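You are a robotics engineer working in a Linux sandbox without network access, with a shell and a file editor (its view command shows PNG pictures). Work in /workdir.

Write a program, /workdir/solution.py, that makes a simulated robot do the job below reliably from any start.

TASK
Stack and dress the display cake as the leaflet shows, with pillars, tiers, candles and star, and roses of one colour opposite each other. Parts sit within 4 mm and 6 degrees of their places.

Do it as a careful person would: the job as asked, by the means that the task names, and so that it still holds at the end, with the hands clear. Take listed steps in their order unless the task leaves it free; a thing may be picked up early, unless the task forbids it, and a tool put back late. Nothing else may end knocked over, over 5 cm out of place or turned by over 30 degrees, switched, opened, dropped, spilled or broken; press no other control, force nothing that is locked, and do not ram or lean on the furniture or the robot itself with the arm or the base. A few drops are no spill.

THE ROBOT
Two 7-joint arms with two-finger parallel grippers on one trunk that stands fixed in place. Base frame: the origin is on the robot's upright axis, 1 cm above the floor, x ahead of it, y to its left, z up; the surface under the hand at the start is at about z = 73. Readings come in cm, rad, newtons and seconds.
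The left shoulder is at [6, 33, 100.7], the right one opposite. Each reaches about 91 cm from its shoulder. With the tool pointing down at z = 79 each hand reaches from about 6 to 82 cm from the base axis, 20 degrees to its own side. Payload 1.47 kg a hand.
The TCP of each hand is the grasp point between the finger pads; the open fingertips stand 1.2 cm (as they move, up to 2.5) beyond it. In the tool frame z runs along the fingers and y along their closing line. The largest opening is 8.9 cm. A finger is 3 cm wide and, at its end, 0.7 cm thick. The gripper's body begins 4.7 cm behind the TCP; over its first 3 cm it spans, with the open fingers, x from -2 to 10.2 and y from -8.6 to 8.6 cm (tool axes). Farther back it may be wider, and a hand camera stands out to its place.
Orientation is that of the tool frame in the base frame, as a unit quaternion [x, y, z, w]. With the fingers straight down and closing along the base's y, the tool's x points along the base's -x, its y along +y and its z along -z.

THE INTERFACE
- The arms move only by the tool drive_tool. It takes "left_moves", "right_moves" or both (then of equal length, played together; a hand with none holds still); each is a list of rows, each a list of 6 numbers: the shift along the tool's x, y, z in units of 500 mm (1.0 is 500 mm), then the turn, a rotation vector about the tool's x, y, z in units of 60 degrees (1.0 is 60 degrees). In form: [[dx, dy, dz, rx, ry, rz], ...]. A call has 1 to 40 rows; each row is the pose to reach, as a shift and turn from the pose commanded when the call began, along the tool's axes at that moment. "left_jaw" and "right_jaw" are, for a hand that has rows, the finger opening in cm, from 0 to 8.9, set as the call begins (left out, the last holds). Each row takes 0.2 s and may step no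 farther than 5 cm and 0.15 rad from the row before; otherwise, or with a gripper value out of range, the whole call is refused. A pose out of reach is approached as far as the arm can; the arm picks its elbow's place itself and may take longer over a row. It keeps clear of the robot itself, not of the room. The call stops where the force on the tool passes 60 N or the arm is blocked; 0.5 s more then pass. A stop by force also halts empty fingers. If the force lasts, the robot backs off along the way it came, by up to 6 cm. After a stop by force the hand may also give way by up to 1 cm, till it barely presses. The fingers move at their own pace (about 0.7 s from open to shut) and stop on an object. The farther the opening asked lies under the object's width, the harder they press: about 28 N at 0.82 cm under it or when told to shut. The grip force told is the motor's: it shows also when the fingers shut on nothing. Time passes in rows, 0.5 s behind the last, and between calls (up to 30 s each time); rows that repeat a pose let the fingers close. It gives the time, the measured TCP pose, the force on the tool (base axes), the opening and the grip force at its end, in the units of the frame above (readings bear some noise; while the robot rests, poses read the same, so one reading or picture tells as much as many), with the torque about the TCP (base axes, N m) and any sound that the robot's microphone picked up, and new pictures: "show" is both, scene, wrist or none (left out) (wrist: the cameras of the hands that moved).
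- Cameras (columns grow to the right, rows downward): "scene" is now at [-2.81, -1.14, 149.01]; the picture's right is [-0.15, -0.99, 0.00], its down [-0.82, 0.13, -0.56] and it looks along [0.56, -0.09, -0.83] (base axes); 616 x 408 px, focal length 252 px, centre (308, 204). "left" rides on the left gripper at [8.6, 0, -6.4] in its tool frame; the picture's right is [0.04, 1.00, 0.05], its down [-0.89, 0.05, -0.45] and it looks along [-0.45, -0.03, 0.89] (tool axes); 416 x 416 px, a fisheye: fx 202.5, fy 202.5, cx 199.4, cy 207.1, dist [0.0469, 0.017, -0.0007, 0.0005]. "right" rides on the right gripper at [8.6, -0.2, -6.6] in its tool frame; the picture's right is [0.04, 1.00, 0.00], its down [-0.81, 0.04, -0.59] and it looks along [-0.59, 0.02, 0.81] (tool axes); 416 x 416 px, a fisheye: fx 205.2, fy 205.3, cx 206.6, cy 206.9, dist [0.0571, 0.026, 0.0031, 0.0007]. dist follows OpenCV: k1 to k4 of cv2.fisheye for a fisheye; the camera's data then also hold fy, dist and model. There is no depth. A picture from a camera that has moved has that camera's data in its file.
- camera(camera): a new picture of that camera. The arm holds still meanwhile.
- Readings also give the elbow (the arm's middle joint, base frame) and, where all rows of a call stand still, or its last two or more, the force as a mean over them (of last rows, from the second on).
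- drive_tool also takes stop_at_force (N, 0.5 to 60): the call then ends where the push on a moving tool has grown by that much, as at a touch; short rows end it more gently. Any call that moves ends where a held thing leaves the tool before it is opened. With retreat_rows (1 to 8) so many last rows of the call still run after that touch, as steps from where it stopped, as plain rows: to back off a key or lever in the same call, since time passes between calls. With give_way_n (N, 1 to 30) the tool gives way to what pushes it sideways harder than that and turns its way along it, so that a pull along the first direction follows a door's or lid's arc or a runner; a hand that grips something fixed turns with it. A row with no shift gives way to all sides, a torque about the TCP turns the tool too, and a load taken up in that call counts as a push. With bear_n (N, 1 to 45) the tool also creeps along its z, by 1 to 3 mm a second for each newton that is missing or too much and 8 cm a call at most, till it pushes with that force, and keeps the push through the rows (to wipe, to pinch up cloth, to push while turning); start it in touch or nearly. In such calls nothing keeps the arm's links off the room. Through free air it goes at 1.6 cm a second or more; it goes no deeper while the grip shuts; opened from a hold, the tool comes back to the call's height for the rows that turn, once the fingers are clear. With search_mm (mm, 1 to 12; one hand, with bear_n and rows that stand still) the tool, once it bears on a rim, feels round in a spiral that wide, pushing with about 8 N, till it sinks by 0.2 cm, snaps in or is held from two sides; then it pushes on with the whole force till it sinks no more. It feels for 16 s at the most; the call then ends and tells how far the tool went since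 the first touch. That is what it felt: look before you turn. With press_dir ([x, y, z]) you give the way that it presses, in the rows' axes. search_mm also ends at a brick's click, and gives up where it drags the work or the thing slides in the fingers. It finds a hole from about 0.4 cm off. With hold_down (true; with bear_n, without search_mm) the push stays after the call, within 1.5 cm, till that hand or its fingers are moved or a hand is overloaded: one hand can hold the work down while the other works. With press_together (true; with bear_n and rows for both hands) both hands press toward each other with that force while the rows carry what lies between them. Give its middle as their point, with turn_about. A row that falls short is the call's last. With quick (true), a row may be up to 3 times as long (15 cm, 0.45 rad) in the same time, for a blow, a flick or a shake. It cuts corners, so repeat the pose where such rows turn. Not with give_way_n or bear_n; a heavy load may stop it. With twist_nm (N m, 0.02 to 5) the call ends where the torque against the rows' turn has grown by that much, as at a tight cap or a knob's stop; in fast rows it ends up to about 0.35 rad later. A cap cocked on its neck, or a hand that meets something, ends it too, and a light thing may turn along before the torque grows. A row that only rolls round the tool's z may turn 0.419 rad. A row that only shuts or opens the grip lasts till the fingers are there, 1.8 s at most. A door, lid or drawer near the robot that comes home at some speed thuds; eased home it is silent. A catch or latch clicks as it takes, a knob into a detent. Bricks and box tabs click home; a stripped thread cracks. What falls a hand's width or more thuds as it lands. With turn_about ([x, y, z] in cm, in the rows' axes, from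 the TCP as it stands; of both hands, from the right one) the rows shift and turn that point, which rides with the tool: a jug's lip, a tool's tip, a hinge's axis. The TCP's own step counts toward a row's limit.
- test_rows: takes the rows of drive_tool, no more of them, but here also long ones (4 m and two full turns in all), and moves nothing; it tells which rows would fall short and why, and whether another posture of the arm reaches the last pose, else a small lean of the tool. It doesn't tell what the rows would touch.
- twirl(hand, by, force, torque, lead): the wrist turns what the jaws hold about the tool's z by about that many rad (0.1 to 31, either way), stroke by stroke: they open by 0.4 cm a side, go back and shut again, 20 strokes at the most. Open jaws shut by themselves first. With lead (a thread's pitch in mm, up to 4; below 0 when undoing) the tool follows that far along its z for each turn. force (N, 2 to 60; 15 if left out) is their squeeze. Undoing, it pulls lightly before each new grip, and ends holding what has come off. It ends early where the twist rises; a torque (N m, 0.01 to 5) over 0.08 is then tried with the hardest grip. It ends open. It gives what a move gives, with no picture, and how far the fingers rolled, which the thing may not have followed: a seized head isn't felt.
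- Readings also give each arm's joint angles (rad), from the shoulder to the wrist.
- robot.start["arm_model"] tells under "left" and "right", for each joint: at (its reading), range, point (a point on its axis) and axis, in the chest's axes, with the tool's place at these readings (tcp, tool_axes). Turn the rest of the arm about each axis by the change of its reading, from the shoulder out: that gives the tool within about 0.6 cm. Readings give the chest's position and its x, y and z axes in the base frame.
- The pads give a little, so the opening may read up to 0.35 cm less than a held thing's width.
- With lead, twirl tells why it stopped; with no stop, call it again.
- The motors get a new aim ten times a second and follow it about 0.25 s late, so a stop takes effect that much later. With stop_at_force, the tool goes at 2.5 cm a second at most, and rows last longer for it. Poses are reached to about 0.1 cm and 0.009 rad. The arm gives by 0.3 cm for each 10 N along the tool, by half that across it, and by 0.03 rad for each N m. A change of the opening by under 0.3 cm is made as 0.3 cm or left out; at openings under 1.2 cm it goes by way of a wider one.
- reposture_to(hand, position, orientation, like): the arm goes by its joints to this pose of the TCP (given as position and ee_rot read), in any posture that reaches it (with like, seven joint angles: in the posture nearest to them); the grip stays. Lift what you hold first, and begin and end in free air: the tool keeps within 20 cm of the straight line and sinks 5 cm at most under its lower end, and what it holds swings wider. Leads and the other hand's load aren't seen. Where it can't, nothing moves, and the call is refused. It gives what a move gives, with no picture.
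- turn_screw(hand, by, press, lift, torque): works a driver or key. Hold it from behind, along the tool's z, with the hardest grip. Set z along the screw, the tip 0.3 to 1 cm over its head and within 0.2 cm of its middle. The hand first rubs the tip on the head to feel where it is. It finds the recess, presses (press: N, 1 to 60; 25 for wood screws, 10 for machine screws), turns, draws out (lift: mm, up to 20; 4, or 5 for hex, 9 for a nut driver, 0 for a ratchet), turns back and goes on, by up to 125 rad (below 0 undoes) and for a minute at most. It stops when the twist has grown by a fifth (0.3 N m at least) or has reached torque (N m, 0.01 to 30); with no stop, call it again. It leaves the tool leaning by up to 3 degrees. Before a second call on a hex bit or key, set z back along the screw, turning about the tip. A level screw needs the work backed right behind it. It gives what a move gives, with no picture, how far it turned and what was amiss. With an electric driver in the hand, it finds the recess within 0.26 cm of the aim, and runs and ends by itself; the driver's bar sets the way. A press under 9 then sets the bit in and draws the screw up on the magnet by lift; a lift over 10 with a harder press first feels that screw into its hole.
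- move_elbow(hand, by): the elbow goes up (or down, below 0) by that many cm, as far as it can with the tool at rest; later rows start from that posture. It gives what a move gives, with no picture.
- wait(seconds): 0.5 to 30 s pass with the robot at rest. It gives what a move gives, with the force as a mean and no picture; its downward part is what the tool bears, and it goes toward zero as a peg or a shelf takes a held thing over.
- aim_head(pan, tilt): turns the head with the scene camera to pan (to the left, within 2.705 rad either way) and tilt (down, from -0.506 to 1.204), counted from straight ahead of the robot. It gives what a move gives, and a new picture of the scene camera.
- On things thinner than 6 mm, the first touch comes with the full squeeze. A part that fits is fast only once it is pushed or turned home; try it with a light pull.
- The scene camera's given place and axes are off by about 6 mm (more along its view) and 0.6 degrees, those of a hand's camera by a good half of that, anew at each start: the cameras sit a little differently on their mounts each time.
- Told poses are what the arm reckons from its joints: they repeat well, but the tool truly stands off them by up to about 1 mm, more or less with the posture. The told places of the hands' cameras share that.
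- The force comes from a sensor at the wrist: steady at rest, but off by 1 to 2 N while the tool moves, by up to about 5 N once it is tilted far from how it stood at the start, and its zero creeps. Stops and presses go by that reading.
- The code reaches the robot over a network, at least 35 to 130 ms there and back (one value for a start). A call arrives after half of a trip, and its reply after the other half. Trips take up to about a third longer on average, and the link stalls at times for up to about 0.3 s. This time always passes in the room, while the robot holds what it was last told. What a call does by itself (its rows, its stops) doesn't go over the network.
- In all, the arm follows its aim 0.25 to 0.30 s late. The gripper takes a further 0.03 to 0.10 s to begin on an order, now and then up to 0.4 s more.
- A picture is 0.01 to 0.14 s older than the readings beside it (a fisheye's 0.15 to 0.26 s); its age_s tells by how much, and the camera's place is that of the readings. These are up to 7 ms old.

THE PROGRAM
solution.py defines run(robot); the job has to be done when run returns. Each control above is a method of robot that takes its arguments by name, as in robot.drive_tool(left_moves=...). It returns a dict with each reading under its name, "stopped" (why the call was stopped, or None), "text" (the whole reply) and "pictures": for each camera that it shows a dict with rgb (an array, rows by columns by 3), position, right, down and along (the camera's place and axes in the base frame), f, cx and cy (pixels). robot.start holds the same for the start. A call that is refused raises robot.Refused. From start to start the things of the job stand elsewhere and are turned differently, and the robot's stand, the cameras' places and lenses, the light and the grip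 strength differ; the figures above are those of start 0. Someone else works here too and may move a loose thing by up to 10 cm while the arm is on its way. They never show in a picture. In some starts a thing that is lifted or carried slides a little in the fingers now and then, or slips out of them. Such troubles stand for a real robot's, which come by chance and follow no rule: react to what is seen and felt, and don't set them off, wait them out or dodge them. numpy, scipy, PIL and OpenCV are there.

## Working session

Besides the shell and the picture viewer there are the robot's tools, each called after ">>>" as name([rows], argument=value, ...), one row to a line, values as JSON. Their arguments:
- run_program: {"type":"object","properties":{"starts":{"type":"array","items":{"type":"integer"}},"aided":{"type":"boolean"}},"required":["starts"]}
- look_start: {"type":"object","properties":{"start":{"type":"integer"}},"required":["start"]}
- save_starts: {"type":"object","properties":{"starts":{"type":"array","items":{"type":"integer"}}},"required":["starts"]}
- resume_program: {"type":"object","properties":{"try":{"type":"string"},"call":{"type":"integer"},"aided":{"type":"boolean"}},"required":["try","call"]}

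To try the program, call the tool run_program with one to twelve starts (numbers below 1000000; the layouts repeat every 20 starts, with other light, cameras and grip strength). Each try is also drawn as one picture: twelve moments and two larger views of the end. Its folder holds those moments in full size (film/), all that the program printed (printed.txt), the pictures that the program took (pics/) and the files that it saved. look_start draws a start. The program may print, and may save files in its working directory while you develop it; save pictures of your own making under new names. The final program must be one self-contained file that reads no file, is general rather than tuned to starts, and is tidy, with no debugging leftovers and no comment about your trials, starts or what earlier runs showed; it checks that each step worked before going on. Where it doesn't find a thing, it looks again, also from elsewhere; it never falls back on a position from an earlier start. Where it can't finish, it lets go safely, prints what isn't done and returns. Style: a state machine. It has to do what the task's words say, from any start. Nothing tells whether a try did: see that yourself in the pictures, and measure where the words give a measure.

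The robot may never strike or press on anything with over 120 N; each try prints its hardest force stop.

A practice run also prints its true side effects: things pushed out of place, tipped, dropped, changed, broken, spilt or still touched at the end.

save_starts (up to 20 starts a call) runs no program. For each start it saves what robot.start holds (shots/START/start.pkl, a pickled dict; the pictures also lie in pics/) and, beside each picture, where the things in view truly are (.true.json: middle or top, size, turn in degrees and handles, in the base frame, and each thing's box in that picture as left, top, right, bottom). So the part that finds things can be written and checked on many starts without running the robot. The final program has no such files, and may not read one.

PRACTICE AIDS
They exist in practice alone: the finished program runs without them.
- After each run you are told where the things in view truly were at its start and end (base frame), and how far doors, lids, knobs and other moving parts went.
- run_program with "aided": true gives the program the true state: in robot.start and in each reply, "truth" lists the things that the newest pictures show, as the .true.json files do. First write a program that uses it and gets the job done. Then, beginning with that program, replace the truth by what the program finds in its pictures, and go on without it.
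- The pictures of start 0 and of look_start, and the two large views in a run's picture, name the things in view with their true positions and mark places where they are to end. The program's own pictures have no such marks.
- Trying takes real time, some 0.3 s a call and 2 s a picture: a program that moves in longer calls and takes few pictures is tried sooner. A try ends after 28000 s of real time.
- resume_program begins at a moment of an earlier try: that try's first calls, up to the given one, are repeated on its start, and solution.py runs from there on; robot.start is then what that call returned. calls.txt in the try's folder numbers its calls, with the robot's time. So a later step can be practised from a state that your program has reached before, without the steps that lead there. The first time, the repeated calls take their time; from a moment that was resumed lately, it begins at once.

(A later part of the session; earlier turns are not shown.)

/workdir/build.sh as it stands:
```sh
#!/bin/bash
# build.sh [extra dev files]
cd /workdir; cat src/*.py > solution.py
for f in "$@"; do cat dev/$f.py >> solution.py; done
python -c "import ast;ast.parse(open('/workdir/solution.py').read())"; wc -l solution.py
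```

```bash
cd /workdir && cat src/60_job.py
```

```text
# --------------------------------------------------------------------------------------- job

CALIBRATION_AIMS = ((3, 0, 7), (7, 6, 10), (3, 0, 8.5), (7, -6, 10), (-1, 0, 16), (12, 0, 14), (2, 0, 7.5))
TOUCH = 3.5         # N at which a move toward the cake or a part is stopped
PATIENCE = 20       # troubles with one part after which the job is given up
STILL = 0.04        # cm a second under which a fallen rose counts as lying still
WAY_TIME, GRASP_TIME = 12.0, 5.8     # seconds that the hand takes to get over a part, and from there to take it
IN_PLACE = 0.3      # how far from its seat a part may be seen and count as home


@dataclass(eq=False)
class Seat:
    """The place of one part on the cake, and the part once it is there."""
    step: int
    shape: Shape
    under: "Seat"
    local: np.ndarray
    part: Thing = None

    @property
    def pose(self):
        return (self.under.part or self.under).pose @ self.local

    def takes(self, part):
        return part.shape.name == self.shape.name

    def suits(self, where):
        """Whether a part at this pose is home."""
        error = inv(self.pose) @ where
        return norm(error[:3, 3]) < IN_PLACE and lean(error) < 6


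def lay_out(cake, shapes, roses, angle):
    """The seats in the leaflet's order. The star and the first roses line up at the angle on the cake."""
    def in_hole(step, name, under, index):
        centre, _ = under.shape.holes[index]
        return Seat(step, shapes[name], under, shift(*(centre - shapes[name].peg * UP)) @ turn("z", angle))

    bottom = Seat(1, cake.shape, None, None, cake)
    seats = [in_hole(2, roses[(index + angle // 90) % 2], bottom, index) for index in range(4)]
    seats += [in_hole(3, "pillar", bottom, index) for index in range(4, 8)]
    rise = seats[-1].local[2, 3] + shapes["pillar"].deck - shapes["middle tier"].peg
    middle = Seat(4, shapes["middle tier"], bottom, shift(z=rise))
    top = Seat(5, shapes["top tier"], middle, shift(z=middle.shape.deck))
    return seats + [middle, top, *(in_hole(6, "candle", middle, index) for index in range(4)), in_hole(7, "star", top, 0)]


def probe_offsets(spacing, count=33):
    """Places at which to feel for a hole, as shifts along and across the hand's view; the likeliest first."""
    along, across = grid(span(5, 1), span(3, 1))
    x, y = spacing * (along + across % 2 / 2), spacing * across * np.sqrt(0.75)
    return list(shift(x, y)[np.argsort(np.hypot(x, 1.7 * y), kind="stable")[:count]])


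class State(Enum):
    OVERVIEW = auto()
    SURVEY = auto()
    CHOOSE = auto()
    INSPECT = auto()
    PURSUE = auto()
    SEARCH = auto()
    LOCATE = auto()
    GRASP = auto()
    EXAMINE = auto()
    CARRY = auto()
    AIM = auto()
    INSERT = auto()
    RELEASE = auto()
    VERIFY = auto()
    SET_DOWN = auto()
    RECOVER = auto()
    FINISH = auto()
    DONE = auto()


class Job:
    """The state machine. Each state is a method that does one step and gives the next state."""

    def __init__(self, robot):
        self.link = Link(robot)
        self.arms = [Arm(self.link, side) for side in ("left", "right")]
        self.head = Camera("scene", np.eye(4), np.ones(3))
        self.scene = Scene([arm.pivots[1] for arm in self.arms])
        self.planner = Planner(self.arms, self.scene)
        self.seats = []
        self.troubles = 0               # since the last part went home
        self.inspected = 2              # the leaflet's step before which the cake was last found in order
        self.last_known = None          # where to begin looking for a lost part
        self.touched = False            # whether the held part has met the cake since it was last measured
        self.seat = self.part = self.grip = self.spin = self.held_view = self.probes = None

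    def run(self):
        state = State.OVERVIEW
        while state is not State.DONE:
            state = self.step(state)

    def step(self, state):
        try:
            return getattr(self, state.name.lower())()
        except Trouble as trouble:
            print(f"{state.name.lower()}: {trouble}")
            self.troubles += 1
            return State.RECOVER if self.troubles < PATIENCE else State.FINISH

    # Helpers of the states.

    def views_of(self, arm, point, aims):
        """Pictures of a point from those viewpoints that the hand can get to."""
        self.planner.park(self.planner.other(arm), point)
        views = []
        for tool in self.planner.viewpoints(arm, point, aims):
            with suppress(NoWay):
                self.planner.travel(arm, tool)
                if not arm.load:
                    arm.set_jaw(WIDE_OPEN)
                views.append(arm.look())
        return views

    def table_views(self, arm):
        """Pictures of this hand's side of the table; from other places after each trouble."""
        x, y, _ = self.scene.cake.middle
        side, sway = np.sign(arm.pivots[0, 1]), min(self.troubles, 3) * ring(2, 5)[2 * self.troubles % 5]
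        spots = [(x + ahead, y - 4 + side * aside, self.scene.level) for ahead, aside in ((12, 26), (-3, 30), (-16, 20))]
        return [view for spot in spots for view in self.views_of(arm, spot + sway, [(1, 0, 20)])]

    def close_views(self, point):
        """Some pictures of a point from unlike sides, and from as near as there is room."""
        views = []
        for distance, arm in itertools.product((10, 18), self.arms[::1 if point[1] > 0 else -1]):
            if len(views) < 3:
                views += self.views_of(arm, point, [(2, 0, distance)] * 4)
        return views

    def glance(self, shape, point, distance):
        """Where a picture from over the point shows a fallen rose; None if it does not."""
        for self.arm in (self.arm, self.planner.other(self.arm)):
            for view in self.views_of(self.arm, point, [(3, 0, distance)]):
                return self.scene.glimpse(shape, view, point, distance + PUSH)
        return None

    def foresee(self, rose, seconds):
        """From two pictures, set how fast a fallen rose slips along and where it will lie in so many seconds."""
        spots, times = [rose.middle], []
        for _ in range(2):
            self.arm.pause()
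            view = self.arm.look()
            times.append(self.link.reading["clock"] - view.age)
            spots.append(self.scene.glimpse(rose.shape, view, spots[-1], PUSH))
            if spots[-1] is None:
                raise Trouble(f"the {rose.shape.name} is out of sight")
        self.last_known, drift = spots[2], (spots[2] - spots[1]) / (times[1] - times[0])
        rose.local = shift(*drift * seconds) @ lying_pose(rose.shape, spots[2], self.scene.level, view)
        rose.speed = norm(drift)

    def lose(self, thing):
        """Strike a thing off the list, so that it is searched for."""
        self.last_known = thing.middle
        self.scene.forget(thing)
        for seat in self.seats:
            if seat.part not in self.scene.things:
                seat.part = None

    def confirm(self, part):
        """Look at the part that is to be taken."""
        if not self.scene.track(part, [self.arm.look()]):
            self.planner.shunned.append((self.arm, self.arm.pose))
            self.lose(part.carrier if part.carrier and part.carrier.shape.name in HOLDERS.values() else part)
            raise Trouble(f"the {part.shape.name} is no longer where it was")

    def settle(self, part, seat, views):
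        """List a part as the views show it at a seat: home, or loose and to be taken anew, or not at all."""
        where, score = seated_pose(part, views, self.scene.things)
        if score > SEEN:
            self.scene.things.append(part)
            if seat.suits(where):
                seat.part = part
            else:
                part.put(where, part.carrier)

    def tool_over_seat(self, height):
        return self.seat.pose @ shift(z=height) @ self.spin @ inv(self.part.local)

    def hover(self):
        return self.tool_over_seat(self.planner.hover_height(self.part, self.seat))

    def let_go(self, where, carrier):
        arm, part = self.arm, self.arm.load
        arm.set_jaw(arm.slack_gap())
        part.put(where, carrier)
        arm.load, arm.way_out = None, arm.pose @ shift(z=-STAND_OFF)
        arm.back_out()

    # The states.

    def overview(self):
        """Find the cake, the leaflet and the wall from afar."""
        for arm in self.arms:
            arm.camera = Camera(arm.side, np.eye(4), np.ones(3))
            arm.tuck_in()
            self.planner.park(arm)
        self.link.call("aim_head", pan=-0.15 + 0.1 * wrapped(self.troubles, 3), tilt=0.92)
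        self.scene.outline_room([arm.look() for arm in self.arms] + [self.link.look(self.head)])
        return State.SURVEY

    def survey(self):
        """Calibrate on the cake, list the parts and read the leaflet."""
        scene, views = self.scene, []
        for arm in self.arms:
            views += self.views_of(arm, scene.cake.middle, CALIBRATION_AIMS) + self.table_views(arm)
        scene.measure(views)
        scene.take_stock(scene.missing(), views)
        roses = read_leaflet(scene.leaflet, views, scene.things)
        across = 90 * round((90 - heading(scene.cake.pose)) / 90)
        self.seats = lay_out(scene.cake, scene.shapes, roses, across)
        return State.CHOOSE

    def choose(self):
        """Pick the next seat, and the part, hand and grip for it."""
        if self.scene.missing():
            return State.PURSUE if set(self.scene.missing()) <= set(ROSES) and self.last_known is not None else State.SEARCH
        self.scene.close_list()
        vacant = [seat for seat in self.seats if seat.part is None]
        step = vacant[0].step if vacant else self.seats[-1].step + 1
        if vacant:
            seats = sorted((seat for seat in vacant if seat.step == step), key=lambda seat: -seat.pose[0, 3])
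            loose = self.scene.others(*(seat.part for seat in self.seats))
            try:
                self.seat, self.part, self.arm, self.grip = self.planner.choose_errand(seats, loose)
            except NoWay:
                for fallen in [part for part in loose if lean(part.pose) > UPRIGHT]:
                    self.lose(fallen)
                raise
        if step != self.inspected:
            self.inspected = step
            return State.INSPECT
        return State.LOCATE if vacant else State.FINISH

    def inspect(self):
        """Look the cake over: where it stands, and that it still bears all that was put on."""
        scene, arm = self.scene, self.arm
        tiers = [scene.cake] + [seat.part for seat in self.seats if seat.part and seat.shape.soft]
        views = self.views_of(arm, tiers[-1].middle, [(3, 0, 10)] * 2) if not arm.load else []
        views += self.views_of(arm, tiers[-1].middle, [(2, 0, 18)] * (4 - len(views)))
        scene.follow_cake(views)
        for part in [seat.part for seat in self.seats if seat.part]:
            if part in tiers:
                scene.track(part, views)
            if absent(part, views, scene.others(part)):
                self.lose(part)
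                raise Trouble(f"the {part.shape.name} is not in its seat")
        return State.CARRY if arm.load else State.CHOOSE

    def pursue(self):
        """Go after a lost rose at once, for on its side it may be slipping away along the table."""
        scene, spot = self.scene, self.last_known
        shape = scene.shapes[scene.missing()[0]]
        for distance in (22, 8):
            spot = self.glance(shape, spot, distance)
            if spot is None:
                return State.SEARCH
        rose = Thing(shape, shift(*spot))
        self.foresee(rose, WAY_TIME + GRASP_TIME)
        if rose.speed < STILL:
            return State.CHOOSE if scene.pick_out(shape.name, spot, self.close_views(spot)) else State.SEARCH
        scene.things.append(rose)
        scene.close_list()
        seats = [seat for seat in self.seats if seat.takes(rose) and not seat.part]
        self.seat, self.part, self.arm, self.grip = self.planner.choose_errand(seats, [rose])
        return State.LOCATE

    def search(self):
        """Look for what is missing: in a seat, standing as at the start, or anyhow. Roses topple easily."""
        scene, views = self.scene, []
        near = scene.cake.middle if self.last_known is None else self.last_known
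        for arm in self.arms:
            views += self.views_of(arm, near, [(2, 0, 16)] * 2) + self.views_of(arm, scene.cake.middle, [(2, 0, 26)] * 2)
            views += self.table_views(arm)
        scene.follow_cake(views)
        for seat in self.seats:
            if seat.under.part and not seat.part and seat.shape.name in scene.missing():
                part = Thing(seat.shape, seat.local, seat.under.part)
                if seated_pose(part, views, scene.things)[1] > SEEN:
                    self.settle(part, seat, self.close_views(part.middle))
        scene.take_stock([name for name in scene.missing() if name not in ROSES], views)
        for name in [] if set(scene.missing()) & set(HOLDERS.values()) else scene.missing():
            spots = scene.suspects(name, views, near)[:4]
            shape = scene.shapes[name]
            for spot in spots:
                scene.beware(spot, shape.radius + 1, spot[2] + shape.girth)
            if spots and not any(scene.pick_out(name, spot, self.close_views(spot)) for spot in spots):
                self.last_known = spots[0]
        if scene.missing():
            self.troubles += 3
            raise Trouble(f"not found: {', '.join(scene.missing())}")
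        return State.CHOOSE

    def locate(self):
        """Bring the hand over the part and see just where that is."""
        arm, part, planner = self.arm, self.part, self.planner
        tool = part.pose @ self.grip @ shift(z=-STAND_OFF)
        planner.park(planner.other(arm), tool[:3, 3])
        arm.set_jaw(min(opening_for(part, self.grip), arm.read("finger_gap")))
        planner.travel(arm, tool)
        arm.set_jaw(opening_for(part, self.grip))
        if not part.speed:
            self.confirm(part)
            return State.GRASP
        self.foresee(part, GRASP_TIME)
        if not np.isfinite(planner.taking_costs([arm], part, self.grip[None])).all():
            raise NoWay(f"no room to take the {part.shape.name}")
        return State.GRASP

    def grasp(self):
        """Go down, centre the fingers on the part, take it and lift it."""
        arm, part, shape = self.arm, self.part, self.part.shape
        arm.way_out = part.pose @ self.grip @ shift(z=-STAND_OFF)
        arm.glide(arm.way_out)
        if arm.glide(part.pose @ self.grip, 2.5, stop_at_force=2 * TOUCH):
            self.planner.shunned.append((arm, arm.pose))
            raise Trouble(f"the hand met something on its way to the {shape.name}")
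        if not part.speed:
            self.confirm(part)
            arm.glide(part.pose @ self.grip, 1.0)
        arm.take(shape)
        if not arm.holds(shape):
            self.planner.shunned.append((arm, arm.pose))
            raise Trouble(f"the fingers missed the {shape.name}")
        part.put(part.pose, arm)
        part.speed, arm.load, arm.way_out = 0.0, part, shift(z=shape.peg + 1.5) @ arm.pose
        self.held_view, self.touched, self.probes = arm.look(), False, probe_offsets(shape.catch)
        arm.back_out()
        if not self.seat:
            return State.SET_DOWN
        return State.EXAMINE if lean(part.pose) > UPRIGHT else State.CARRY

    def examine(self):
        """Turn the part before the other hand's camera, to see how it sits in the fingers."""
        arm, other, part = self.arm, self.planner.other(self.arm), self.part
        watch, tools = self.planner.choose_showing(arm)
        self.planner.park(other)
        self.planner.travel(arm, tools[0])
        self.planner.travel(other, watch)
        views = []
        for tool in tools:
            with suppress(NoWay):
                self.planner.travel(arm, tool)
                views.append(arm.cover(other.look()))
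                views[-1].told = inv(arm.pose) @ views[-1].told
        self.held_view, self.touched = arm.look(), False
        self.planner.park(other)
        local, score = shown_pose(part, views)
        if score < SEEN or not arm.holds(part.shape):
            raise Trouble(f"the {part.shape.name} is not to be seen in the fingers")
        if norm((local - part.local)[:3, 3]) > 0.25:
            self.probes = probe_offsets(part.shape.catch, len(self.probes))
        part.local = local
        return State.CARRY

    def carry(self):
        """Bring the part over its seat."""
        self.spin = self.planner.choose_spin(self.arm, self.seat)
        if self.spin is None:
            return State.SET_DOWN
        self.planner.park(self.planner.other(self.arm), self.hover()[:3, 3])
        self.planner.travel(self.arm, self.hover())
        return State.AIM

    def aim(self):
        """See just where the seat is, and whether the part has slid in the fingers."""
        arm, part, base = self.arm, self.part, self.seat.under.part
        view = arm.look()
        if not arm.holds(part.shape):
            raise Trouble(f"the {part.shape.name} has left the fingers")
        known = base.local
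        if not self.scene.track(base, [view]):
            self.inspected = None
            raise Trouble(f"the {base.shape.name} is no longer where it was")
        if (part.shape.soft or unit(view.eye - base.middle)[2] < 0.5) and norm(base.local - known) < 0.6:
            base.local = known          # a view past a tier, or a grazing one, cannot tell finer
        if unmoved(part, self.held_view, view):
            self.held_view = view
        else:
            slide = None if self.touched else slide_of(part, view)
            if slide is None:
                self.troubles += 1
                return State.EXAMINE
            if abs(slide) > 0.25:
                part.put(shift(z=slide) @ part.pose, arm)
        if not part.shape.soft:
            part.put(trimmed_pose(part, view, self.scene.others(part)), arm)
        return State.INSERT

    def insert(self):
        """Lower the part into its seat by touch; where it meets the rim, try a little beside."""
        arm, part, shape = self.arm, self.part, self.part.shape
        drop = free_drop(shape, inv(part.local))
        offset = pad_frame(part) @ self.probes.pop(0) @ inv(pad_frame(part))
        arm.way_out = offset @ self.hover()
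        arm.glide(arm.way_out, 3.0)
        legs = (shape.peg + 0.35, 1.5), (shape.peg - 0.5, 0.3), (drop + 0.2, 1.0), (drop, 0.3)
        for height, speed in legs:
            if arm.glide(offset @ self.tool_over_seat(max(height, drop)), speed, stop_at_force=TOUCH):
                break
        depth = shape.peg - (inv(self.seat.pose) @ part.pose)[2, 3]
        if depth > min(shape.entry, shape.peg - drop - 0.2) or not arm.holds(shape):
            return State.RELEASE
        self.touched = True
        arm.back_out()
        if not self.probes:
            raise Trouble(f"the {shape.name} does not go in")
        return State.EXAMINE if depth < -0.3 or len(self.probes) % 10 == 0 else State.AIM

    def release(self):
        self.seat.part = self.part
        self.let_go(self.seat.pose, self.seat.under.part)
        return State.VERIFY

    def verify(self):
        """See that the part has gone home; in doubt, look from more sides."""
        part, seat = self.part, self.seat
        where, score = seated_pose(part, [self.arm.look()], self.scene.others(part))
        if score < SEEN or not seat.suits(where):
            views = self.close_views(part.middle)
            self.lose(part)
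            self.settle(part, seat, views)
        if seat.part is None:
            raise Trouble(f"the {part.shape.name} has not gone home")
        self.troubles, self.planner.shunned = 0, []
        return State.CHOOSE

    def set_down(self):
        """Lay the part on the table, to be taken anew."""
        arm = self.arm
        tool = self.planner.choose_rest(arm)
        self.planner.park(self.planner.other(arm), tool[:3, 3])
        self.planner.travel(arm, shift(z=2 * HOVER) @ tool)
        arm.glide(tool, 1.0, stop_at_force=TOUCH)
        self.let_go(self.part.pose, None)
        self.lose(self.part)
        raise Trouble(f"the {self.part.shape.name} had to be set down")

    def recover(self):
        """Get the hand clear after a trouble, and go on from what it holds."""
        arm = self.arm
        if not self.seats:
            return State.OVERVIEW
        for rose in [thing for thing in self.scene.things if thing.speed]:
            self.scene.forget(rose)
        if arm.load and not arm.holds(arm.load.shape):
            self.lose(arm.load)
            arm.load = None
        if arm.way_out is not None and not arm.load:
            arm.set_jaw(max(self.part.shape.width + 1, arm.read("finger_gap")))
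        arm.back_out()
        if not arm.load:
            return State.CHOOSE
        ready = self.seat and all(seat.part for seat in self.seats if seat.step < self.seat.step)
        if not ready or not self.probes or self.troubles % 4 == 0:
            return State.SET_DOWN
        return State.CARRY if self.inspected else State.INSPECT

    def finish(self):
        """Let go of anything still held, take the hands clear and tell what is not done."""
        with suppress(Trouble):
            self.recover()
        with suppress(Trouble):
            if self.arm.load:
                self.set_down()
        for arm in self.arms:
            with suppress(Trouble):
                self.planner.park(arm)
        vacant = [seat.shape.name for seat in self.seats if seat.part is None] if self.seats else ["the whole job"]
        print("Not done: " + ", ".join(vacant) if vacant else "The cake is stacked and dressed.")
        return State.DONE


def run(robot):
    Job(robot).run()
```

```bash
cd /workdir && ./build.sh && grep -n "truth\|open(\|pickle" solution.py; awk 'length>120' solution.py | wc -l; cp solution.py backup_clean_1.py
```

```text
2068 solution.py
11
```

>>> run_program(starts=[52,53,54,55,56,57,58,59])

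```text
start 52: the program ran to its end; ended at 964 s after 622 calls; force stops 0; side effects: none; picture: runs/026_start52/film.png
truly, at the start (base frame, cm): bottom cake tier middle [64.2, 1.7, 78.8], turned -83.0 degrees; cake pillar middle [69.3, 28.2, 80.5], turned -14.0 degrees; cake pillar middle [75.5, 26.4, 80.5], turned 133.0 degrees; cake pillar middle [67.5, 22.0, 80.5], turned 87.0 degrees; cake pillar middle [73.7, 20.2, 80.5], turned -179.0 degrees; red sugar rose middle [68.1, -36.7, 76.8], turned 26.0 degrees; yellow sugar rose middle [55.1, -40.8, 76.8], turned 28.0 degrees; red sugar rose middle [62.7, -38.9, 76.8], turned 105.0 degrees; yellow sugar rose middle [54.4, -31.9, 76.8], turned -21.0 degrees; middle cake tier middle [52.9, 25.2, 79.4], turned -62.0 degrees; top cake tier middle [45.9, -13.6, 77.3], turned 72.0 degrees; cake candle middle [63.3, -17.3, 80.2], turned 97.0 degrees; cake candle middle [64.4, -22.6, 80.2], turned -10.0 degrees; cake candle middle [69.6, -16.0, 80.2], turned 56.0 degrees; cake candle middle [71.8, -26.6, 80.2], turned 175.0 degrees; star topper middle [70.7, -21.3, 80.3], turned -91.0 degrees
truly, at the end (base frame, cm): bottom cake tier middle [64.2, 1.7, 78.8], turned -83.0 degrees; cake pillar middle [67.9, -1.1, 83.7], turned 136.0 degrees; cake pillar middle [61.4, -1.9, 83.7], turned 83.0 degrees; cake pillar middle [60.6, 4.5, 83.7], turned -178.0 degrees; yellow sugar rose middle [63.3, 8.8, 82.9], turned 144.0 degrees; red sugar rose middle [57.2, 0.8, 82.9], turned 153.0 degrees; yellow sugar rose middle [65.1, -5.3, 82.9], turned 81.0 degrees; middle cake tier middle [64.1, 1.7, 92.0], turned -82.0 degrees; top cake tier middle [64.1, 1.8, 96.2], turned 139.0 degrees; cake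 candle middle [64.8, -2.6, 96.3], turned -129.0 degrees; cake candle middle [68.5, 2.3, 96.3], turned 42.0 degrees; cake candle middle [59.7, 1.2, 96.3], turned 96.0 degrees; cake candle middle [63.5, 6.2, 96.3], turned -159.0 degrees; star topper middle [64.1, 1.7, 101.4], turned -82.0 degrees; candy stick middle [47.6, 46.9, 78.1], turned 17.0 degrees; lollipop middle [53.9, 40.3, 78.7], turned -96.0 degrees
The cake is stacked and dressed.

start 53: the program ran to its end; ended at 981 s after 617 calls; force stops 0; side effects: none; picture: runs/026_start53/film.png
truly, at the start (base frame, cm): bottom cake tier middle [54.3, -0.6, 78.3], turned -89.0 degrees; cake pillar middle [37.9, 25.0, 79.8], turned 57.0 degrees; cake pillar middle [43.8, 24.7, 79.8], turned -82.0 degrees; cake pillar middle [37.6, 19.1, 79.8], turned -9.0 degrees; cake pillar middle [43.5, 18.8, 79.8], turned -140.0 degrees; yellow sugar rose middle [53.3, -38.7, 76.5], turned -69.0 degrees; red sugar rose middle [71.0, -17.6, 76.5], turned -82.0 degrees; yellow sugar rose middle [46.5, -35.2, 76.5], turned -112.0 degrees; red sugar rose middle [68.4, -37.5, 76.5], turned -70.0 degrees; middle cake tier middle [59.6, 21.9, 78.9], turned -61.0 degrees; top cake tier middle [36.5, -4.7, 76.9], turned 174.0 degrees; cake candle middle [57.1, -17.6, 79.6], turned -173.0 degrees; cake candle middle [58.3, -22.4, 79.6], turned 63.0 degrees; cake candle middle [62.8, -16.1, 79.6], turned 63.0 degrees; cake candle middle [65.3, -25.7, 79.6], turned -50.0 degrees; star topper middle [64.0, -20.9, 79.6], turned 71.0 degrees
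truly, at the end (base frame, cm): bottom cake tier middle [54.3, -0.6, 78.3], turned -89.0 degrees; cake pillar middle [51.3, 2.2, 82.8], turned 49.0 degrees; cake pillar middle [51.3, -3.6, 82.8], turned -16.0 degrees; cake pillar middle [57.2, -3.5, 82.8], turned -138.0 degrees; yellow sugar rose middle [47.8, -0.7, 82.0], turned 11.0 degrees; red sugar rose middle [54.4, -7.2, 82.0], turned -3.0 degrees; red sugar rose middle [54.3, 5.8, 82.0], turned -18.0 degrees; middle cake tier middle [54.2, -0.6, 90.3], turned -89.0 degrees; top cake tier middle [54.2, -0.6, 94.2], turned 174.0 degrees; cake candle middle [54.2, 3.5, 94.3], turned 113.0 degrees; cake candle middle [54.2, -4.7, 94.3], turned -10.0 degrees; cake candle middle [50.2, -0.7, 94.3], turned 80.0 degrees; cake candle middle [58.3, -0.5, 94.3], turned -19.0 degrees; star topper middle [54.2, -0.6, 98.8], turned 91.0 degrees; lollipop middle [42.5, 38.4, 78.5], turned -132.0 degrees; lollipop middle [45.5, 41.7, 78.5], turned -132.0 degrees
The cake is stacked and dressed.

start 54: the program ran to its end; ended at 1069 s after 640 calls; force stops 0; side effects: none; picture: runs/026_start54/film.png
truly, at the start (base frame, cm): bottom cake tier middle [48.9, -3.9, 77.0], turned -110.0 degrees; cake pillar middle [25.6, 26.8, 78.6], turned 2.0 degrees; cake pillar middle [31.3, 28.8, 78.6], turned 144.0 degrees; cake pillar middle [27.6, 21.1, 78.6], turned 58.0 degrees; cake pillar middle [33.3, 23.1, 78.6], turned -178.0 degrees; red sugar rose middle [50.4, -36.6, 75.1], turned 141.0 degrees; yellow sugar rose middle [61.5, -17.9, 75.1], turned 146.0 degrees; red sugar rose middle [60.7, -32.3, 75.1], turned -179.0 degrees; yellow sugar rose middle [29.7, -31.0, 75.1], turned -59.0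 degrees; middle cake tier middle [43.1, -24.5, 77.6], turned -63.0 degrees; top cake tier middle [29.7, -13.7, 75.6], turned 88.0 degrees; cake candle middle [52.4, 17.5, 78.3], turned -120.0 degrees; cake candle middle [47.7, 19.3, 78.3], turned 1.0 degrees; cake candle middle [50.2, 11.9, 78.3], turned -78.0 degrees; cake candle middle [40.8, 15.5, 78.3], turned 59.0 degrees; star topper middle [45.5, 13.7, 78.4], turned -144.0 degrees
truly, at the end (base frame, cm): bottom cake tier middle [48.9, -3.9, 77.0], turned -110.0 degrees; cake pillar middle [45.0, -5.7, 81.6], turned 160.0 degrees; red sugar rose middle [42.6, -1.6, 80.8], turned 141.0 degrees; yellow sugar rose middle [51.1, 2.3, 80.8], turned 148.0 degrees; yellow sugar rose middle [46.6, -10.2, 80.8], turned -63.0 degrees; middle cake tier middle [48.8, -3.9, 89.3], turned -110.0 degrees; top cake tier middle [48.7, -3.9, 93.3], turned 88.0 degrees; cake candle middle [50.2, 0.0, 93.4], turned -74.0 degrees; cake candle middle [45.0, -2.5, 93.4], turned 31.0 degrees; cake candle middle [47.4, -7.8, 93.4], turned 120.0 degrees; star topper middle [48.7, -4.0, 98.1], turned -110.0 degrees; lollipop middle [42.9, 39.1, 77.1], turned -81.0 degrees; lollipop middle [42.2, 43.7, 77.1], turned -81.0 degrees; candy stick middle [35.3, 43.9, 76.5], turned 9.0 degrees; pillar holder middle [29.4, 24.8, 75.5], turned -71.0 degrees; gingerbread man middle [41.4, 49.0, 77.5], turned -81.0 degrees
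The cake is stacked and dressed.

start 55: the program ran to its end; ended at 1165 s after 689 calls; force stops 0; side effects: none; picture: runs/026_start55/film.png
truly, at the start (base frame, cm): bottom cake tier middle [41.4, -11.7, 78.4], turned -83.0 degrees; cake pillar middle [47.9, 12.7, 79.8], turned 74.0 degrees; cake pillar middle [52.6, 9.4, 79.8], turned 129.0 degrees; cake pillar middle [44.6, 7.9, 79.8], turned 113.0 degrees; cake pillar middle [49.4, 4.6, 79.8], turned 179.0 degrees; red sugar rose middle [23.9, -26.2, 76.6], turned -123.0 degrees; yellow sugar rose middle [57.4, -30.4, 76.6], turned 120.0 degrees; red sugar rose middle [62.7, -29.8, 76.6], turned -14.0 degrees; yellow sugar rose middle [43.0, -45.9, 76.6], turned 92.0 degrees; middle cake tier middle [32.2, 12.3, 78.9], turned -89.0 degrees; top cake tier middle [25.8, -15.1, 77.0], turned 76.0 degrees; cake candle middle [44.5, -28.7, 79.6], turned -60.0 degrees; cake candle middle [44.3, -33.5, 79.6], turned 169.0 degrees; cake candle middle [50.3, -28.9, 79.6], turned 16.0 degrees; cake candle middle [49.9, -38.5, 79.6], turned -7.0 degrees; star topper middle [50.1, -33.7, 79.7], turned -20.0 degrees
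truly, at the end (base frame, cm): bottom cake tier middle [41.4, -11.7, 78.4], turned -83.0 degrees; cake pillar middle [38.9, -14.8, 82.7], turned 113.0 degrees; red sugar rose middle [35.1, -12.4, 82.0], turned -121.0 degrees; yellow sugar rose middle [42.2, -18.0, 82.0], turned 122.0 degrees; yellow sugar rose middle [40.7, -5.4, 82.0], turned 94.0 degrees; middle cake tier middle [41.4, -11.7, 90.1], turned -83.0 degrees; top cake tier middle [41.3, -11.7, 93.9], turned 73.0 degrees; cake candle middle [41.8, -15.6, 94.0], turned -110.0 degrees; cake candle middle [45.2, -11.2, 94.0], turned -34.0 degrees; cake candle middle [37.5, -12.1, 94.0], turned 161.0 degrees; cake candle middle [40.8, -7.8, 94.0], turned -119.0 degrees; star topper middle [41.3, -11.7, 98.4], turned -83.0 degrees; lollipop middle [42.8, 34.1, 78.3], turned -125.0 degrees; lollipop middle [45.2, 37.5, 78.3], turned -125.0 degrees; candy stick middle [40.9, 42.0, 77.8], turned 34.0 degrees; gingerbread man middle [48.1, 41.5, 78.7], turned -125.0 degrees
verify: the candle has not gone home
The cake is stacked and dressed.

start 56: the program ran to its end; ended at 1230 s after 716 calls; force stops 0; side effects: none; picture: runs/026_start56/film.png
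truly, at the start (base frame, cm): bottom cake tier middle [49.3, -3.5, 78.2], turned -106.0 degrees; cake pillar middle [41.5, -24.6, 79.7], turned -71.0 degrees; cake pillar middle [47.0, -22.7, 79.7], turned 120.0 degrees; cake pillar middle [43.4, -30.2, 79.7], turned 92.0 degrees; cake pillar middle [49.0, -28.2, 79.7], turned -54.0 degrees; red sugar rose middle [32.4, 4.0, 76.4], turned -91.0 degrees; yellow sugar rose middle [61.8, -30.6, 76.4], turned 26.0 degrees; red sugar rose middle [29.2, -34.5, 76.4], turned -89.0 degrees; yellow sugar rose middle [33.8, -10.4, 76.4], turned -36.0 degrees; middle cake tier middle [38.7, 25.0, 78.8], turned -49.0 degrees; top cake tier middle [26.2, -16.7, 76.8], turned 142.0 degrees; cake candle middle [62.6, 18.9, 79.4], turned -170.0 degrees; cake candle middle [57.7, 18.3, 79.4], turned -65.0 degrees; cake candle middle [63.3, 13.1, 79.4], turned 131.0 degrees; cake candle middle [53.6, 11.9, 79.4], turned 125.0 degrees; star topper middle [58.4, 12.5, 79.5], turned 48.0 degrees
truly, at the end (base frame, cm): bottom cake tier middle [55.1, -7.1, 78.2], turned -105.0 degrees; cake pillar middle [53.0, -3.5, 82.6], turned 120.0 degrees; cake pillar middle [57.1, -10.7, 82.6], turned 89.0 degrees; cake pillar middle [51.5, -9.1, 82.6], turned -57.0 degrees; red sugar rose middle [61.3, -8.8, 81.8], turned 4.0 degrees; yellow sugar rose middle [53.5, -13.4, 81.8], turned 25.0 degrees; red sugar rose middle [48.8, -5.4, 81.8], turned -49.0 degrees; yellow sugar rose middle [56.8, -0.9, 81.8], turned -36.0 degrees; middle cake tier middle [55.1, -7.1, 90.1], turned -16.0 degrees; top cake tier middle [55.1, -7.1, 94.0], turned 141.0 degrees; cake candle middle [56.1, -3.3, 94.1], turned -117.0 degrees; cake candle middle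 [54.0, -11.0, 94.1], turned -178.0 degrees; cake candle middle [51.2, -6.0, 94.1], turned -87.0 degrees; cake candle middle [59.0, -8.2, 94.1], turned 117.0 degrees; star topper middle [55.1, -7.1, 98.6], turned -106.0 degrees; lollipop middle [37.5, 37.6, 78.2], turned -112.0 degrees
aim: the bottom tier is no longer where it was
The cake is stacked and dressed.

start 57: the program ran to its end; ended at 1299 s after 853 calls; force stops 0; side effects: none; picture: runs/026_start57/film.png
truly, at the start (base frame, cm): bottom cake tier middle [66.2, -12.6, 77.1], turned 72.0 degrees; cake pillar middle [72.6, 14.0, 78.7], turned -103.0 degrees; cake pillar middle [78.4, 11.2, 78.7], turned 27.0 degrees; cake pillar middle [69.9, 8.1, 78.7], turned 19.0 degrees; cake pillar middle [75.7, 5.4, 78.7], turned -175.0 degrees; red sugar rose middle [74.3, -38.8, 75.1], turned 107.0 degrees; yellow sugar rose middle [60.8, -43.4, 75.1], turned -159.0 degrees; red sugar rose middle [50.8, -15.7, 75.1], turned -69.0 degrees; yellow sugar rose middle [46.1, -41.9, 75.1], turned 92.0 degrees; middle cake tier middle [54.0, 10.1, 77.7], turned -122.0 degrees; top cake tier middle [47.8, -3.0, 75.6], turned -101.0 degrees; cake candle middle [62.8, -27.3, 78.5], turned -101.0 degrees; cake candle middle [61.5, -32.5, 78.5], turned 71.0 degrees; cake candle middle [69.0, -28.9, 78.5], turned 62.0 degrees; cake candle middle [66.4, -39.3, 78.5], turned -29.0 degrees; star topper middle [67.7, -34.1, 78.5], turned 173.0 degrees
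truly, at the end (base frame, cm): bottom cake tier middle [66.2, -12.6, 77.1], turned 72.0 degrees; cake pillar middle [64.2, -8.5, 81.9], turned -76.0 degrees; cake pillar middle [62.1, -14.6, 81.9], turned 56.0 degrees; cake pillar middle [70.3, -10.5, 81.9], turned 10.0 degrees; cake pillar middle [68.3, -16.6, 81.9], turned 146.0 degrees; red sugar rose middle [59.5, -10.3, 81.1], turned -40.0 degrees; yellow sugar rose middle [64.0, -19.2, 81.1], turned -168.0 degrees; red sugar rose middle [72.9, -14.8, 81.1], turned -83.0 degrees; yellow sugar rose middle [68.5, -5.8, 81.1], turned 54.0 degrees; middle cake tier middle [66.1, -12.5, 90.1], turned -108.0 degrees; top cake tier middle [66.1, -12.5, 94.3], turned -115.0 degrees; cake candle middle [61.9, -11.1, 94.4], turned -167.0 degrees; cake candle middle [64.8, -16.7, 94.4], turned 113.0 degrees; cake candle middle [70.3, -13.8, 94.4], turned 12.0 degrees; cake candle middle [67.5, -8.4, 94.4], turned 26.0 degrees; star topper middle [66.1, -12.5, 99.4], turned -109.0 degrees
The cake is stacked and dressed.

start 58: the program ran to its end; ended at 1148 s after 731 calls; force stops 0; side effects: none; picture: runs/026_start58/film.png
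truly, at the start (base frame, cm): bottom cake tier middle [67.9, -6.7, 76.9], turned 7.0 degrees; cake pillar middle [69.0, 16.7, 78.3], turned -103.0 degrees; cake pillar middle [74.2, 18.9, 78.3], turned -96.0 degrees; cake pillar middle [71.2, 11.5, 78.3], turned -123.0 degrees; cake pillar middle [76.3, 13.7, 78.3], turned -36.0 degrees; red sugar rose middle [50.4, -37.5, 75.2], turned 166.0 degrees; yellow sugar rose middle [69.2, -44.2, 75.2], turned 122.0 degrees; red sugar rose middle [41.2, -37.9, 75.2], turned -45.0 degrees; yellow sugar rose middle [62.6, -48.2, 75.2], turned 74.0 degrees; middle cake tier middle [49.4, -22.6, 77.5], turned 88.0 degrees; top cake tier middle [47.9, -2.4, 75.6], turned -44.0 degrees; cake candle middle [68.0, -21.7, 78.1], turned 41.0 degrees; cake candle middle [66.9, -26.3, 78.1], turned 174.0 degrees; cake candle middle [73.5, -23.1, 78.1], turned 61.0 degrees; cake candle middle [71.2, -32.1, 78.1], turned 80.0 degrees; star topper middle [72.3, -27.6, 78.2], turned -141.0 degrees
truly, at the end (base frame, cm): bottom cake tier middle [67.9, -6.7, 76.9], turned 7.0 degrees; cake pillar middle [71.0, -9.1, 81.1], turned -128.0 degrees; cake pillar middle [64.7, -4.3, 81.1], turned -127.0 degrees; cake pillar middle [70.3, -3.6, 81.1], turned -128.0 degrees; cake pillar middle [65.4, -9.8, 81.1], turned 23.0 degrees; red sugar rose middle [74.0, -6.0, 80.4], turned -158.0 degrees; yellow sugar rose middle [68.6, -12.8, 80.4], turned 158.0 degrees; red sugar rose middle [61.8, -7.5, 80.4], turned -64.0 degrees; yellow sugar rose middle [67.1, -0.6, 80.4], turned 116.0 degrees; middle cake tier middle [67.8, -6.7, 88.3], turned 98.0 degrees; top cake tier middle [67.8, -6.7, 91.9], turned -46.0 degrees; cake candle middle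 [67.3, -2.9, 92.0], turned 87.0 degrees; cake candle middle [68.3, -10.5, 92.0], turned -134.0 degrees; cake candle middle [64.0, -7.2, 92.0], turned 160.0 degrees; cake candle middle [71.6, -6.1, 92.0], turned 141.0 degrees; star topper middle [67.8, -6.7, 96.3], turned -82.0 degrees
verify: the middle tier has not gone home
The cake is stacked and dressed.

start 59: the program ran to its end; ended at 2552 s after 1603 calls; force stops 0; side effects: none; picture: runs/026_start59/film.png
truly, at the start (base frame, cm): bottom cake tier middle [51.1, -13.1, 77.2], turned -113.0 degrees; cake pillar middle [41.9, -28.1, 78.7], turned -58.0 degrees; cake pillar middle [47.4, -30.2, 78.7], turned -129.0 degrees; cake pillar middle [39.8, -33.6, 78.7], turned -84.0 degrees; cake pillar middle [45.2, -35.7, 78.7], turned 2.0 degrees; red sugar rose middle [47.6, -47.8, 75.4], turned 134.0 degrees; yellow sugar rose middle [59.3, -31.6, 75.4], turned -77.0 degrees; red sugar rose middle [34.8, -15.4, 75.4], turned -47.0 degrees; yellow sugar rose middle [67.4, -19.5, 75.4], turned -28.0 degrees; middle cake tier middle [43.4, 16.3, 77.8], turned -79.0 degrees; top cake tier middle [35.7, -5.4, 75.8], turned 11.0 degrees; cake candle middle [62.1, 18.4, 78.5], turned 25.0 degrees; cake candle middle [60.3, 13.8, 78.5], turned -96.0 degrees; cake candle middle [67.5, 16.3, 78.5], turned -11.0 degrees; cake candle middle [64.0, 7.1, 78.5], turned 151.0 degrees; star topper middle [65.8, 11.7, 78.5], turned -177.0 degrees
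truly, at the end (base frame, cm): bottom cake tier middle [51.1, -13.1, 77.2], turned -113.0 degrees; cake pillar middle [52.7, -16.9, 81.7], turned -144.0 degrees; cake pillar middle [47.3, -14.6, 81.7], turned -128.0 degrees; red sugar rose middle [45.2, -10.6, 80.9], turned 138.0 degrees; yellow sugar rose middle [53.6, -7.1, 80.9], turned -73.0 degrees; red sugar rose middle [57.1, -15.6, 80.9], turned -44.0 degrees; yellow sugar rose middle [48.6, -19.0, 80.9], turned 115.0 degrees; middle cake tier middle [51.1, -13.1, 89.2], turned -113.0 degrees; top cake tier middle [51.1, -13.0, 93.0], turned 7.0 degrees; cake candle middle [54.8, -14.7, 93.1], turned -32.0 degrees; cake candle middle [49.5, -16.8, 93.1], turned -159.0 degrees; cake candle middle [52.7, -9.4, 93.1], turned 18.0 degrees; cake candle middle [47.4, -11.4, 93.1], turned 90.0 degrees; star topper middle [51.1, -13.0, 97.6], turned 67.0 degrees; pillar holder middle [43.5, -32.0, 75.7], turned -111.0 degrees; candy stick middle [47.2, 39.8, 76.6], turned 84.0 degrees
verify: the yellow rose has not gone home
set_down: the yellow rose had to be set down
set_down: the yellow rose had to be set down
set_down: the yellow rose had to be set down
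set_down: the yellow rose had to be set down
verify: the red rose has not gone home
aim: the red rose has left the fingers
set_down: the red rose had to be set down
set_down: the red rose had to be set down
The cake is stacked and dressed.
```

View /workdir/runs/026_start59/film.png

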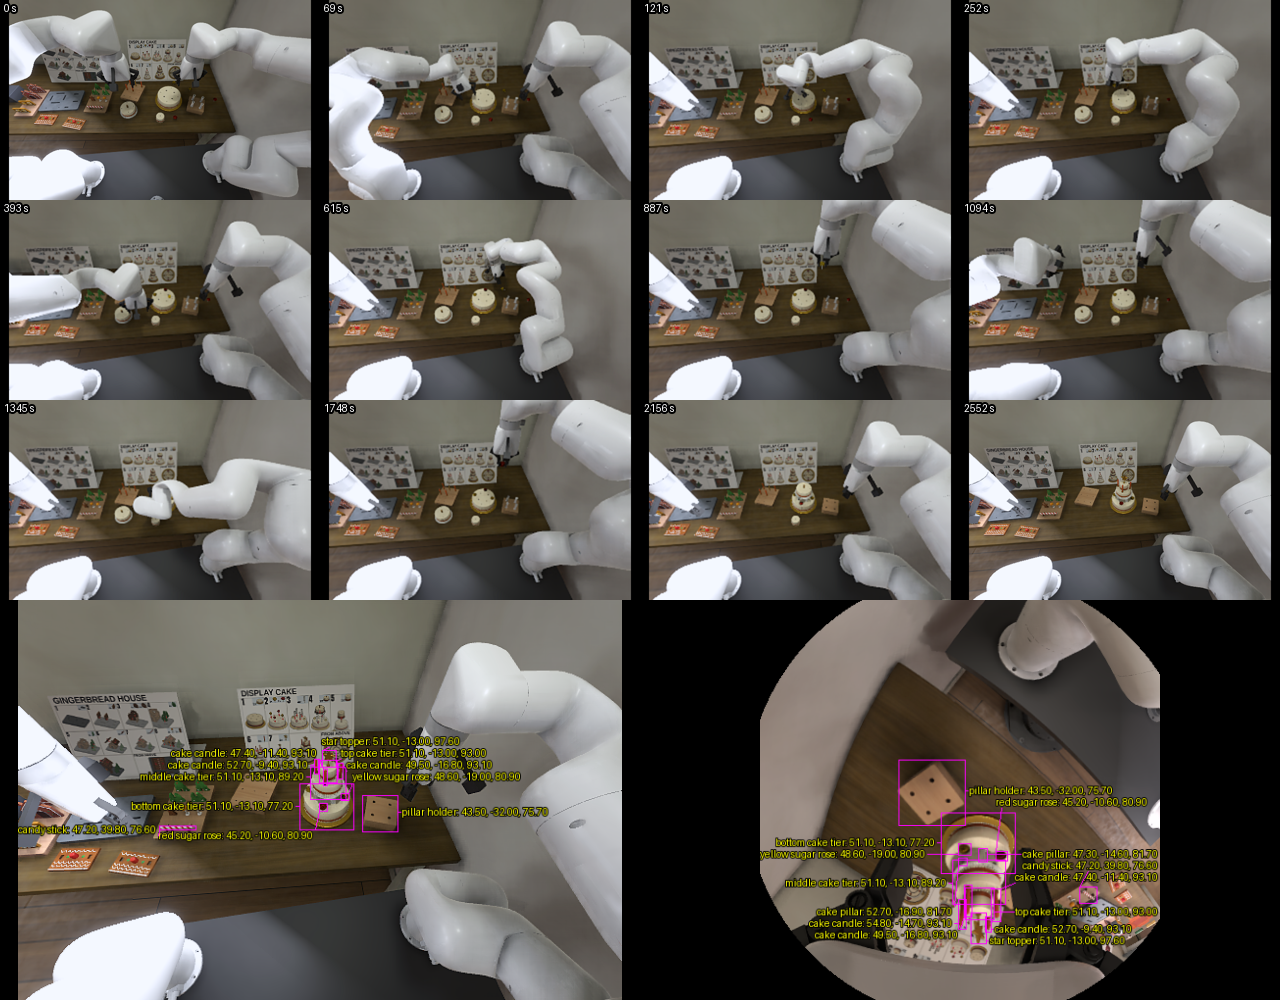

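```bash
cd /workdir && ls runs/026_start59 && cat runs/026_start59/printed.txt | tail -20; ls runs/026_start59/pics | wc -l; cat dev/harness.py; cat dev/job_run.py; du -sh runs; df -h /workdir | tail -1
```

```text
calls.txt
film
film.png
pics
printed.txt
solution.py
verify: the yellow rose has not gone home
set_down: the yellow rose had to be set down
set_down: the yellow rose had to be set down
set_down: the yellow rose had to be set down
set_down: the yellow rose had to be set down
verify: the red rose has not gone home
aim: the red rose has left the fingers
set_down: the red rose had to be set down
set_down: the red rose had to be set down
The cake is stacked and dressed.
612


# ================================================================= development harness
import pickle as _pickle, time as _time, traceback as _tb
NAMES = {'bottom cake tier': 'bottom tier', 'middle cake tier': 'middle tier', 'top cake tier': 'top tier', 'cake pillar': 'pillar',
         'cake candle': 'candle', 'star topper': 'star', 'red sugar rose': 'red rose', 'yellow sugar rose': 'yellow rose',
         'pick holder': 'candle holder', 'pillar holder': 'pillar holder'}


class Proxy:
    def __init__(self, robot):
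        self._r, self.start, self.Refused = robot, robot.start, robot.Refused
        self.log, self.tag, self.truth = [('start', '', {}, self._pack(robot.start))], '', []

    def _pack(self, reply):
        reply = dict(reply)
        if reply.get('pictures'):
            reply['pictures'] = {k: {**p, 'rgb': cv2.imencode('.png', p['rgb'])[1]} for k, p in reply['pictures'].items()}
        return reply

    def __getattr__(self, name):
        def call(**kw):
            try:
                reply = getattr(self._r, name)(**kw)
            except self._r.Refused as ex:
                self.log.append((name, self.tag, kw, {'refused': str(ex)}))
                raise
            self.log.append((name, self.tag, kw, self._pack(reply)))
            if reply.get('pictures') and 'truth' in reply:
                self.truth = reply['truth']
            return reply
        return call

    def note(self, what, value):
        self.log.append(('note', self.tag, what, value))

    def save(self):
        _pickle.dump(self.log, open('log.pkl', 'wb'))


ALWAYS, LIMIT, DROPS = False, 2500, 0


class DevJob(Job):
    forced = False

    def snapshot(self):
        sc = self.scene
        return dict(things=[(t.shape.name, t.pose.copy(), getattr(t.carrier, 'side', None)) for t in sc.things],
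                    part=sc.things.index(self.part) if self.part in sc.things else None, arm=self.arm and self.arm.side,
                    seat=self.seat and self.seat.pose, scale=sc.cake and sc.cake.shape.scale, level=sc.level, grip=self.grip,
                    checked=getattr(self, 'checked', None), time=_time.time())

    def step(self, state):
        px = self.link.robot
        px.tag = state.name.lower() + ' ' + (self.part.shape.name if self.part else '')
        before = self.part and self.part.local
        n = len(px.log)
        nxt = super().step(state)
        if nxt is State.RECOVER:
            print('  @', n, len(px.log), end='; ')
        px.note('state', dict(self.snapshot(), state=state.name, next=nxt.name))
        if state.name == 'INSERT' and nxt.name in ('AIM', 'EXAMINE'):
            print('miss', len(px.log), self.part.shape.name[:3], end='; ')
        if (state.name, nxt.name) == ('AIM', 'EXAMINE'):
            print('alarm', len(px.log), self.part.shape.name[:3], end='; ')
        if (state.name, nxt.name) == ('EXAMINE', 'RECOVER'):
            self.forced = False
        elif state.name == 'EXAMINE':
            px.note('shown', dict(before=before, after=self.part.local))
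            if ALWAYS and self.forced:
                self.part.local, self.forced, nxt = before, False, State.CARRY
            else:
                print('exam', len(px.log), np.round((self.part.local - before)[:3, 3], 2), end='; ')
        if ALWAYS and (state.name, nxt.name) == ('GRASP', 'CARRY'):
            nxt, self.forced = State.EXAMINE, True
        if state is State.PURSUE:
            print('pursue', len(px.log), nxt.name, [round(t.speed, 2) for t in self.scene.things if t.speed], end='; ')
        if DROPS and nxt is State.CARRY:
            self.drops = getattr(self, 'drops', 0) + 1
            if self.part.shape.name not in ROSES:
                nxt = State.FINISH
            elif self.drops % (DROPS + 1):
                self.drop_it(); self.troubles = 0; nxt = State.RECOVER
        if len(px.log) > LIMIT and nxt is not State.DONE:
            nxt = State.FINISH
        if state is State.SURVEY:
            px.note('cams', {'v': {a.side: (a.camera.mount, a.camera.gains) for a in self.arms}})
            sc = self.scene
            px.note('room', dict(leaflet=(sc.leaflet.pose, sc.leaflet.shape.extent[1]), wall=sc.wall, known_to=sc.known_to))
        return nxt

    def drop_it(self):
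        arm, rng = self.arm, np.random.default_rng(len(self.link.robot.log))
        self.part.shape.rest = rng.choice([75, 85, 100])
        try:
            tool = shift(z=rng.uniform(0.2, 0.9)) @ self.planner.choose_rest(arm)
        finally:
            self.part.shape.rest = 62
        self.planner.park(self.planner.other(arm), tool[:3, 3])
        self.planner.travel(arm, shift(z=2 * HOVER) @ tool)
        arm.glide(tool, 2.0, stop_at_force=TOUCH)
        self.let_go(self.part.pose, None)
        self.lose(self.part)

    def settle(self, part, seat, views):
        super().settle(part, seat, views)
        print('settle', len(self.link.robot.log), part.shape.name, bool(seat.part), end='; ')

    def close_views(self, point):
        px = self.link.robot
        tag, px.tag = px.tag, 'close ' + px.tag
        try:
            return super().close_views(point)
        finally:
            px.tag = tag


def run(robot):
    px = Proxy(robot)
    try:
        DevJob(px).run()
    except Exception:
        print(_tb.format_exc()[-700:])
    px.save()
6.1G	runs
/dev/vda        252G  8.2G   74G  10% /
```

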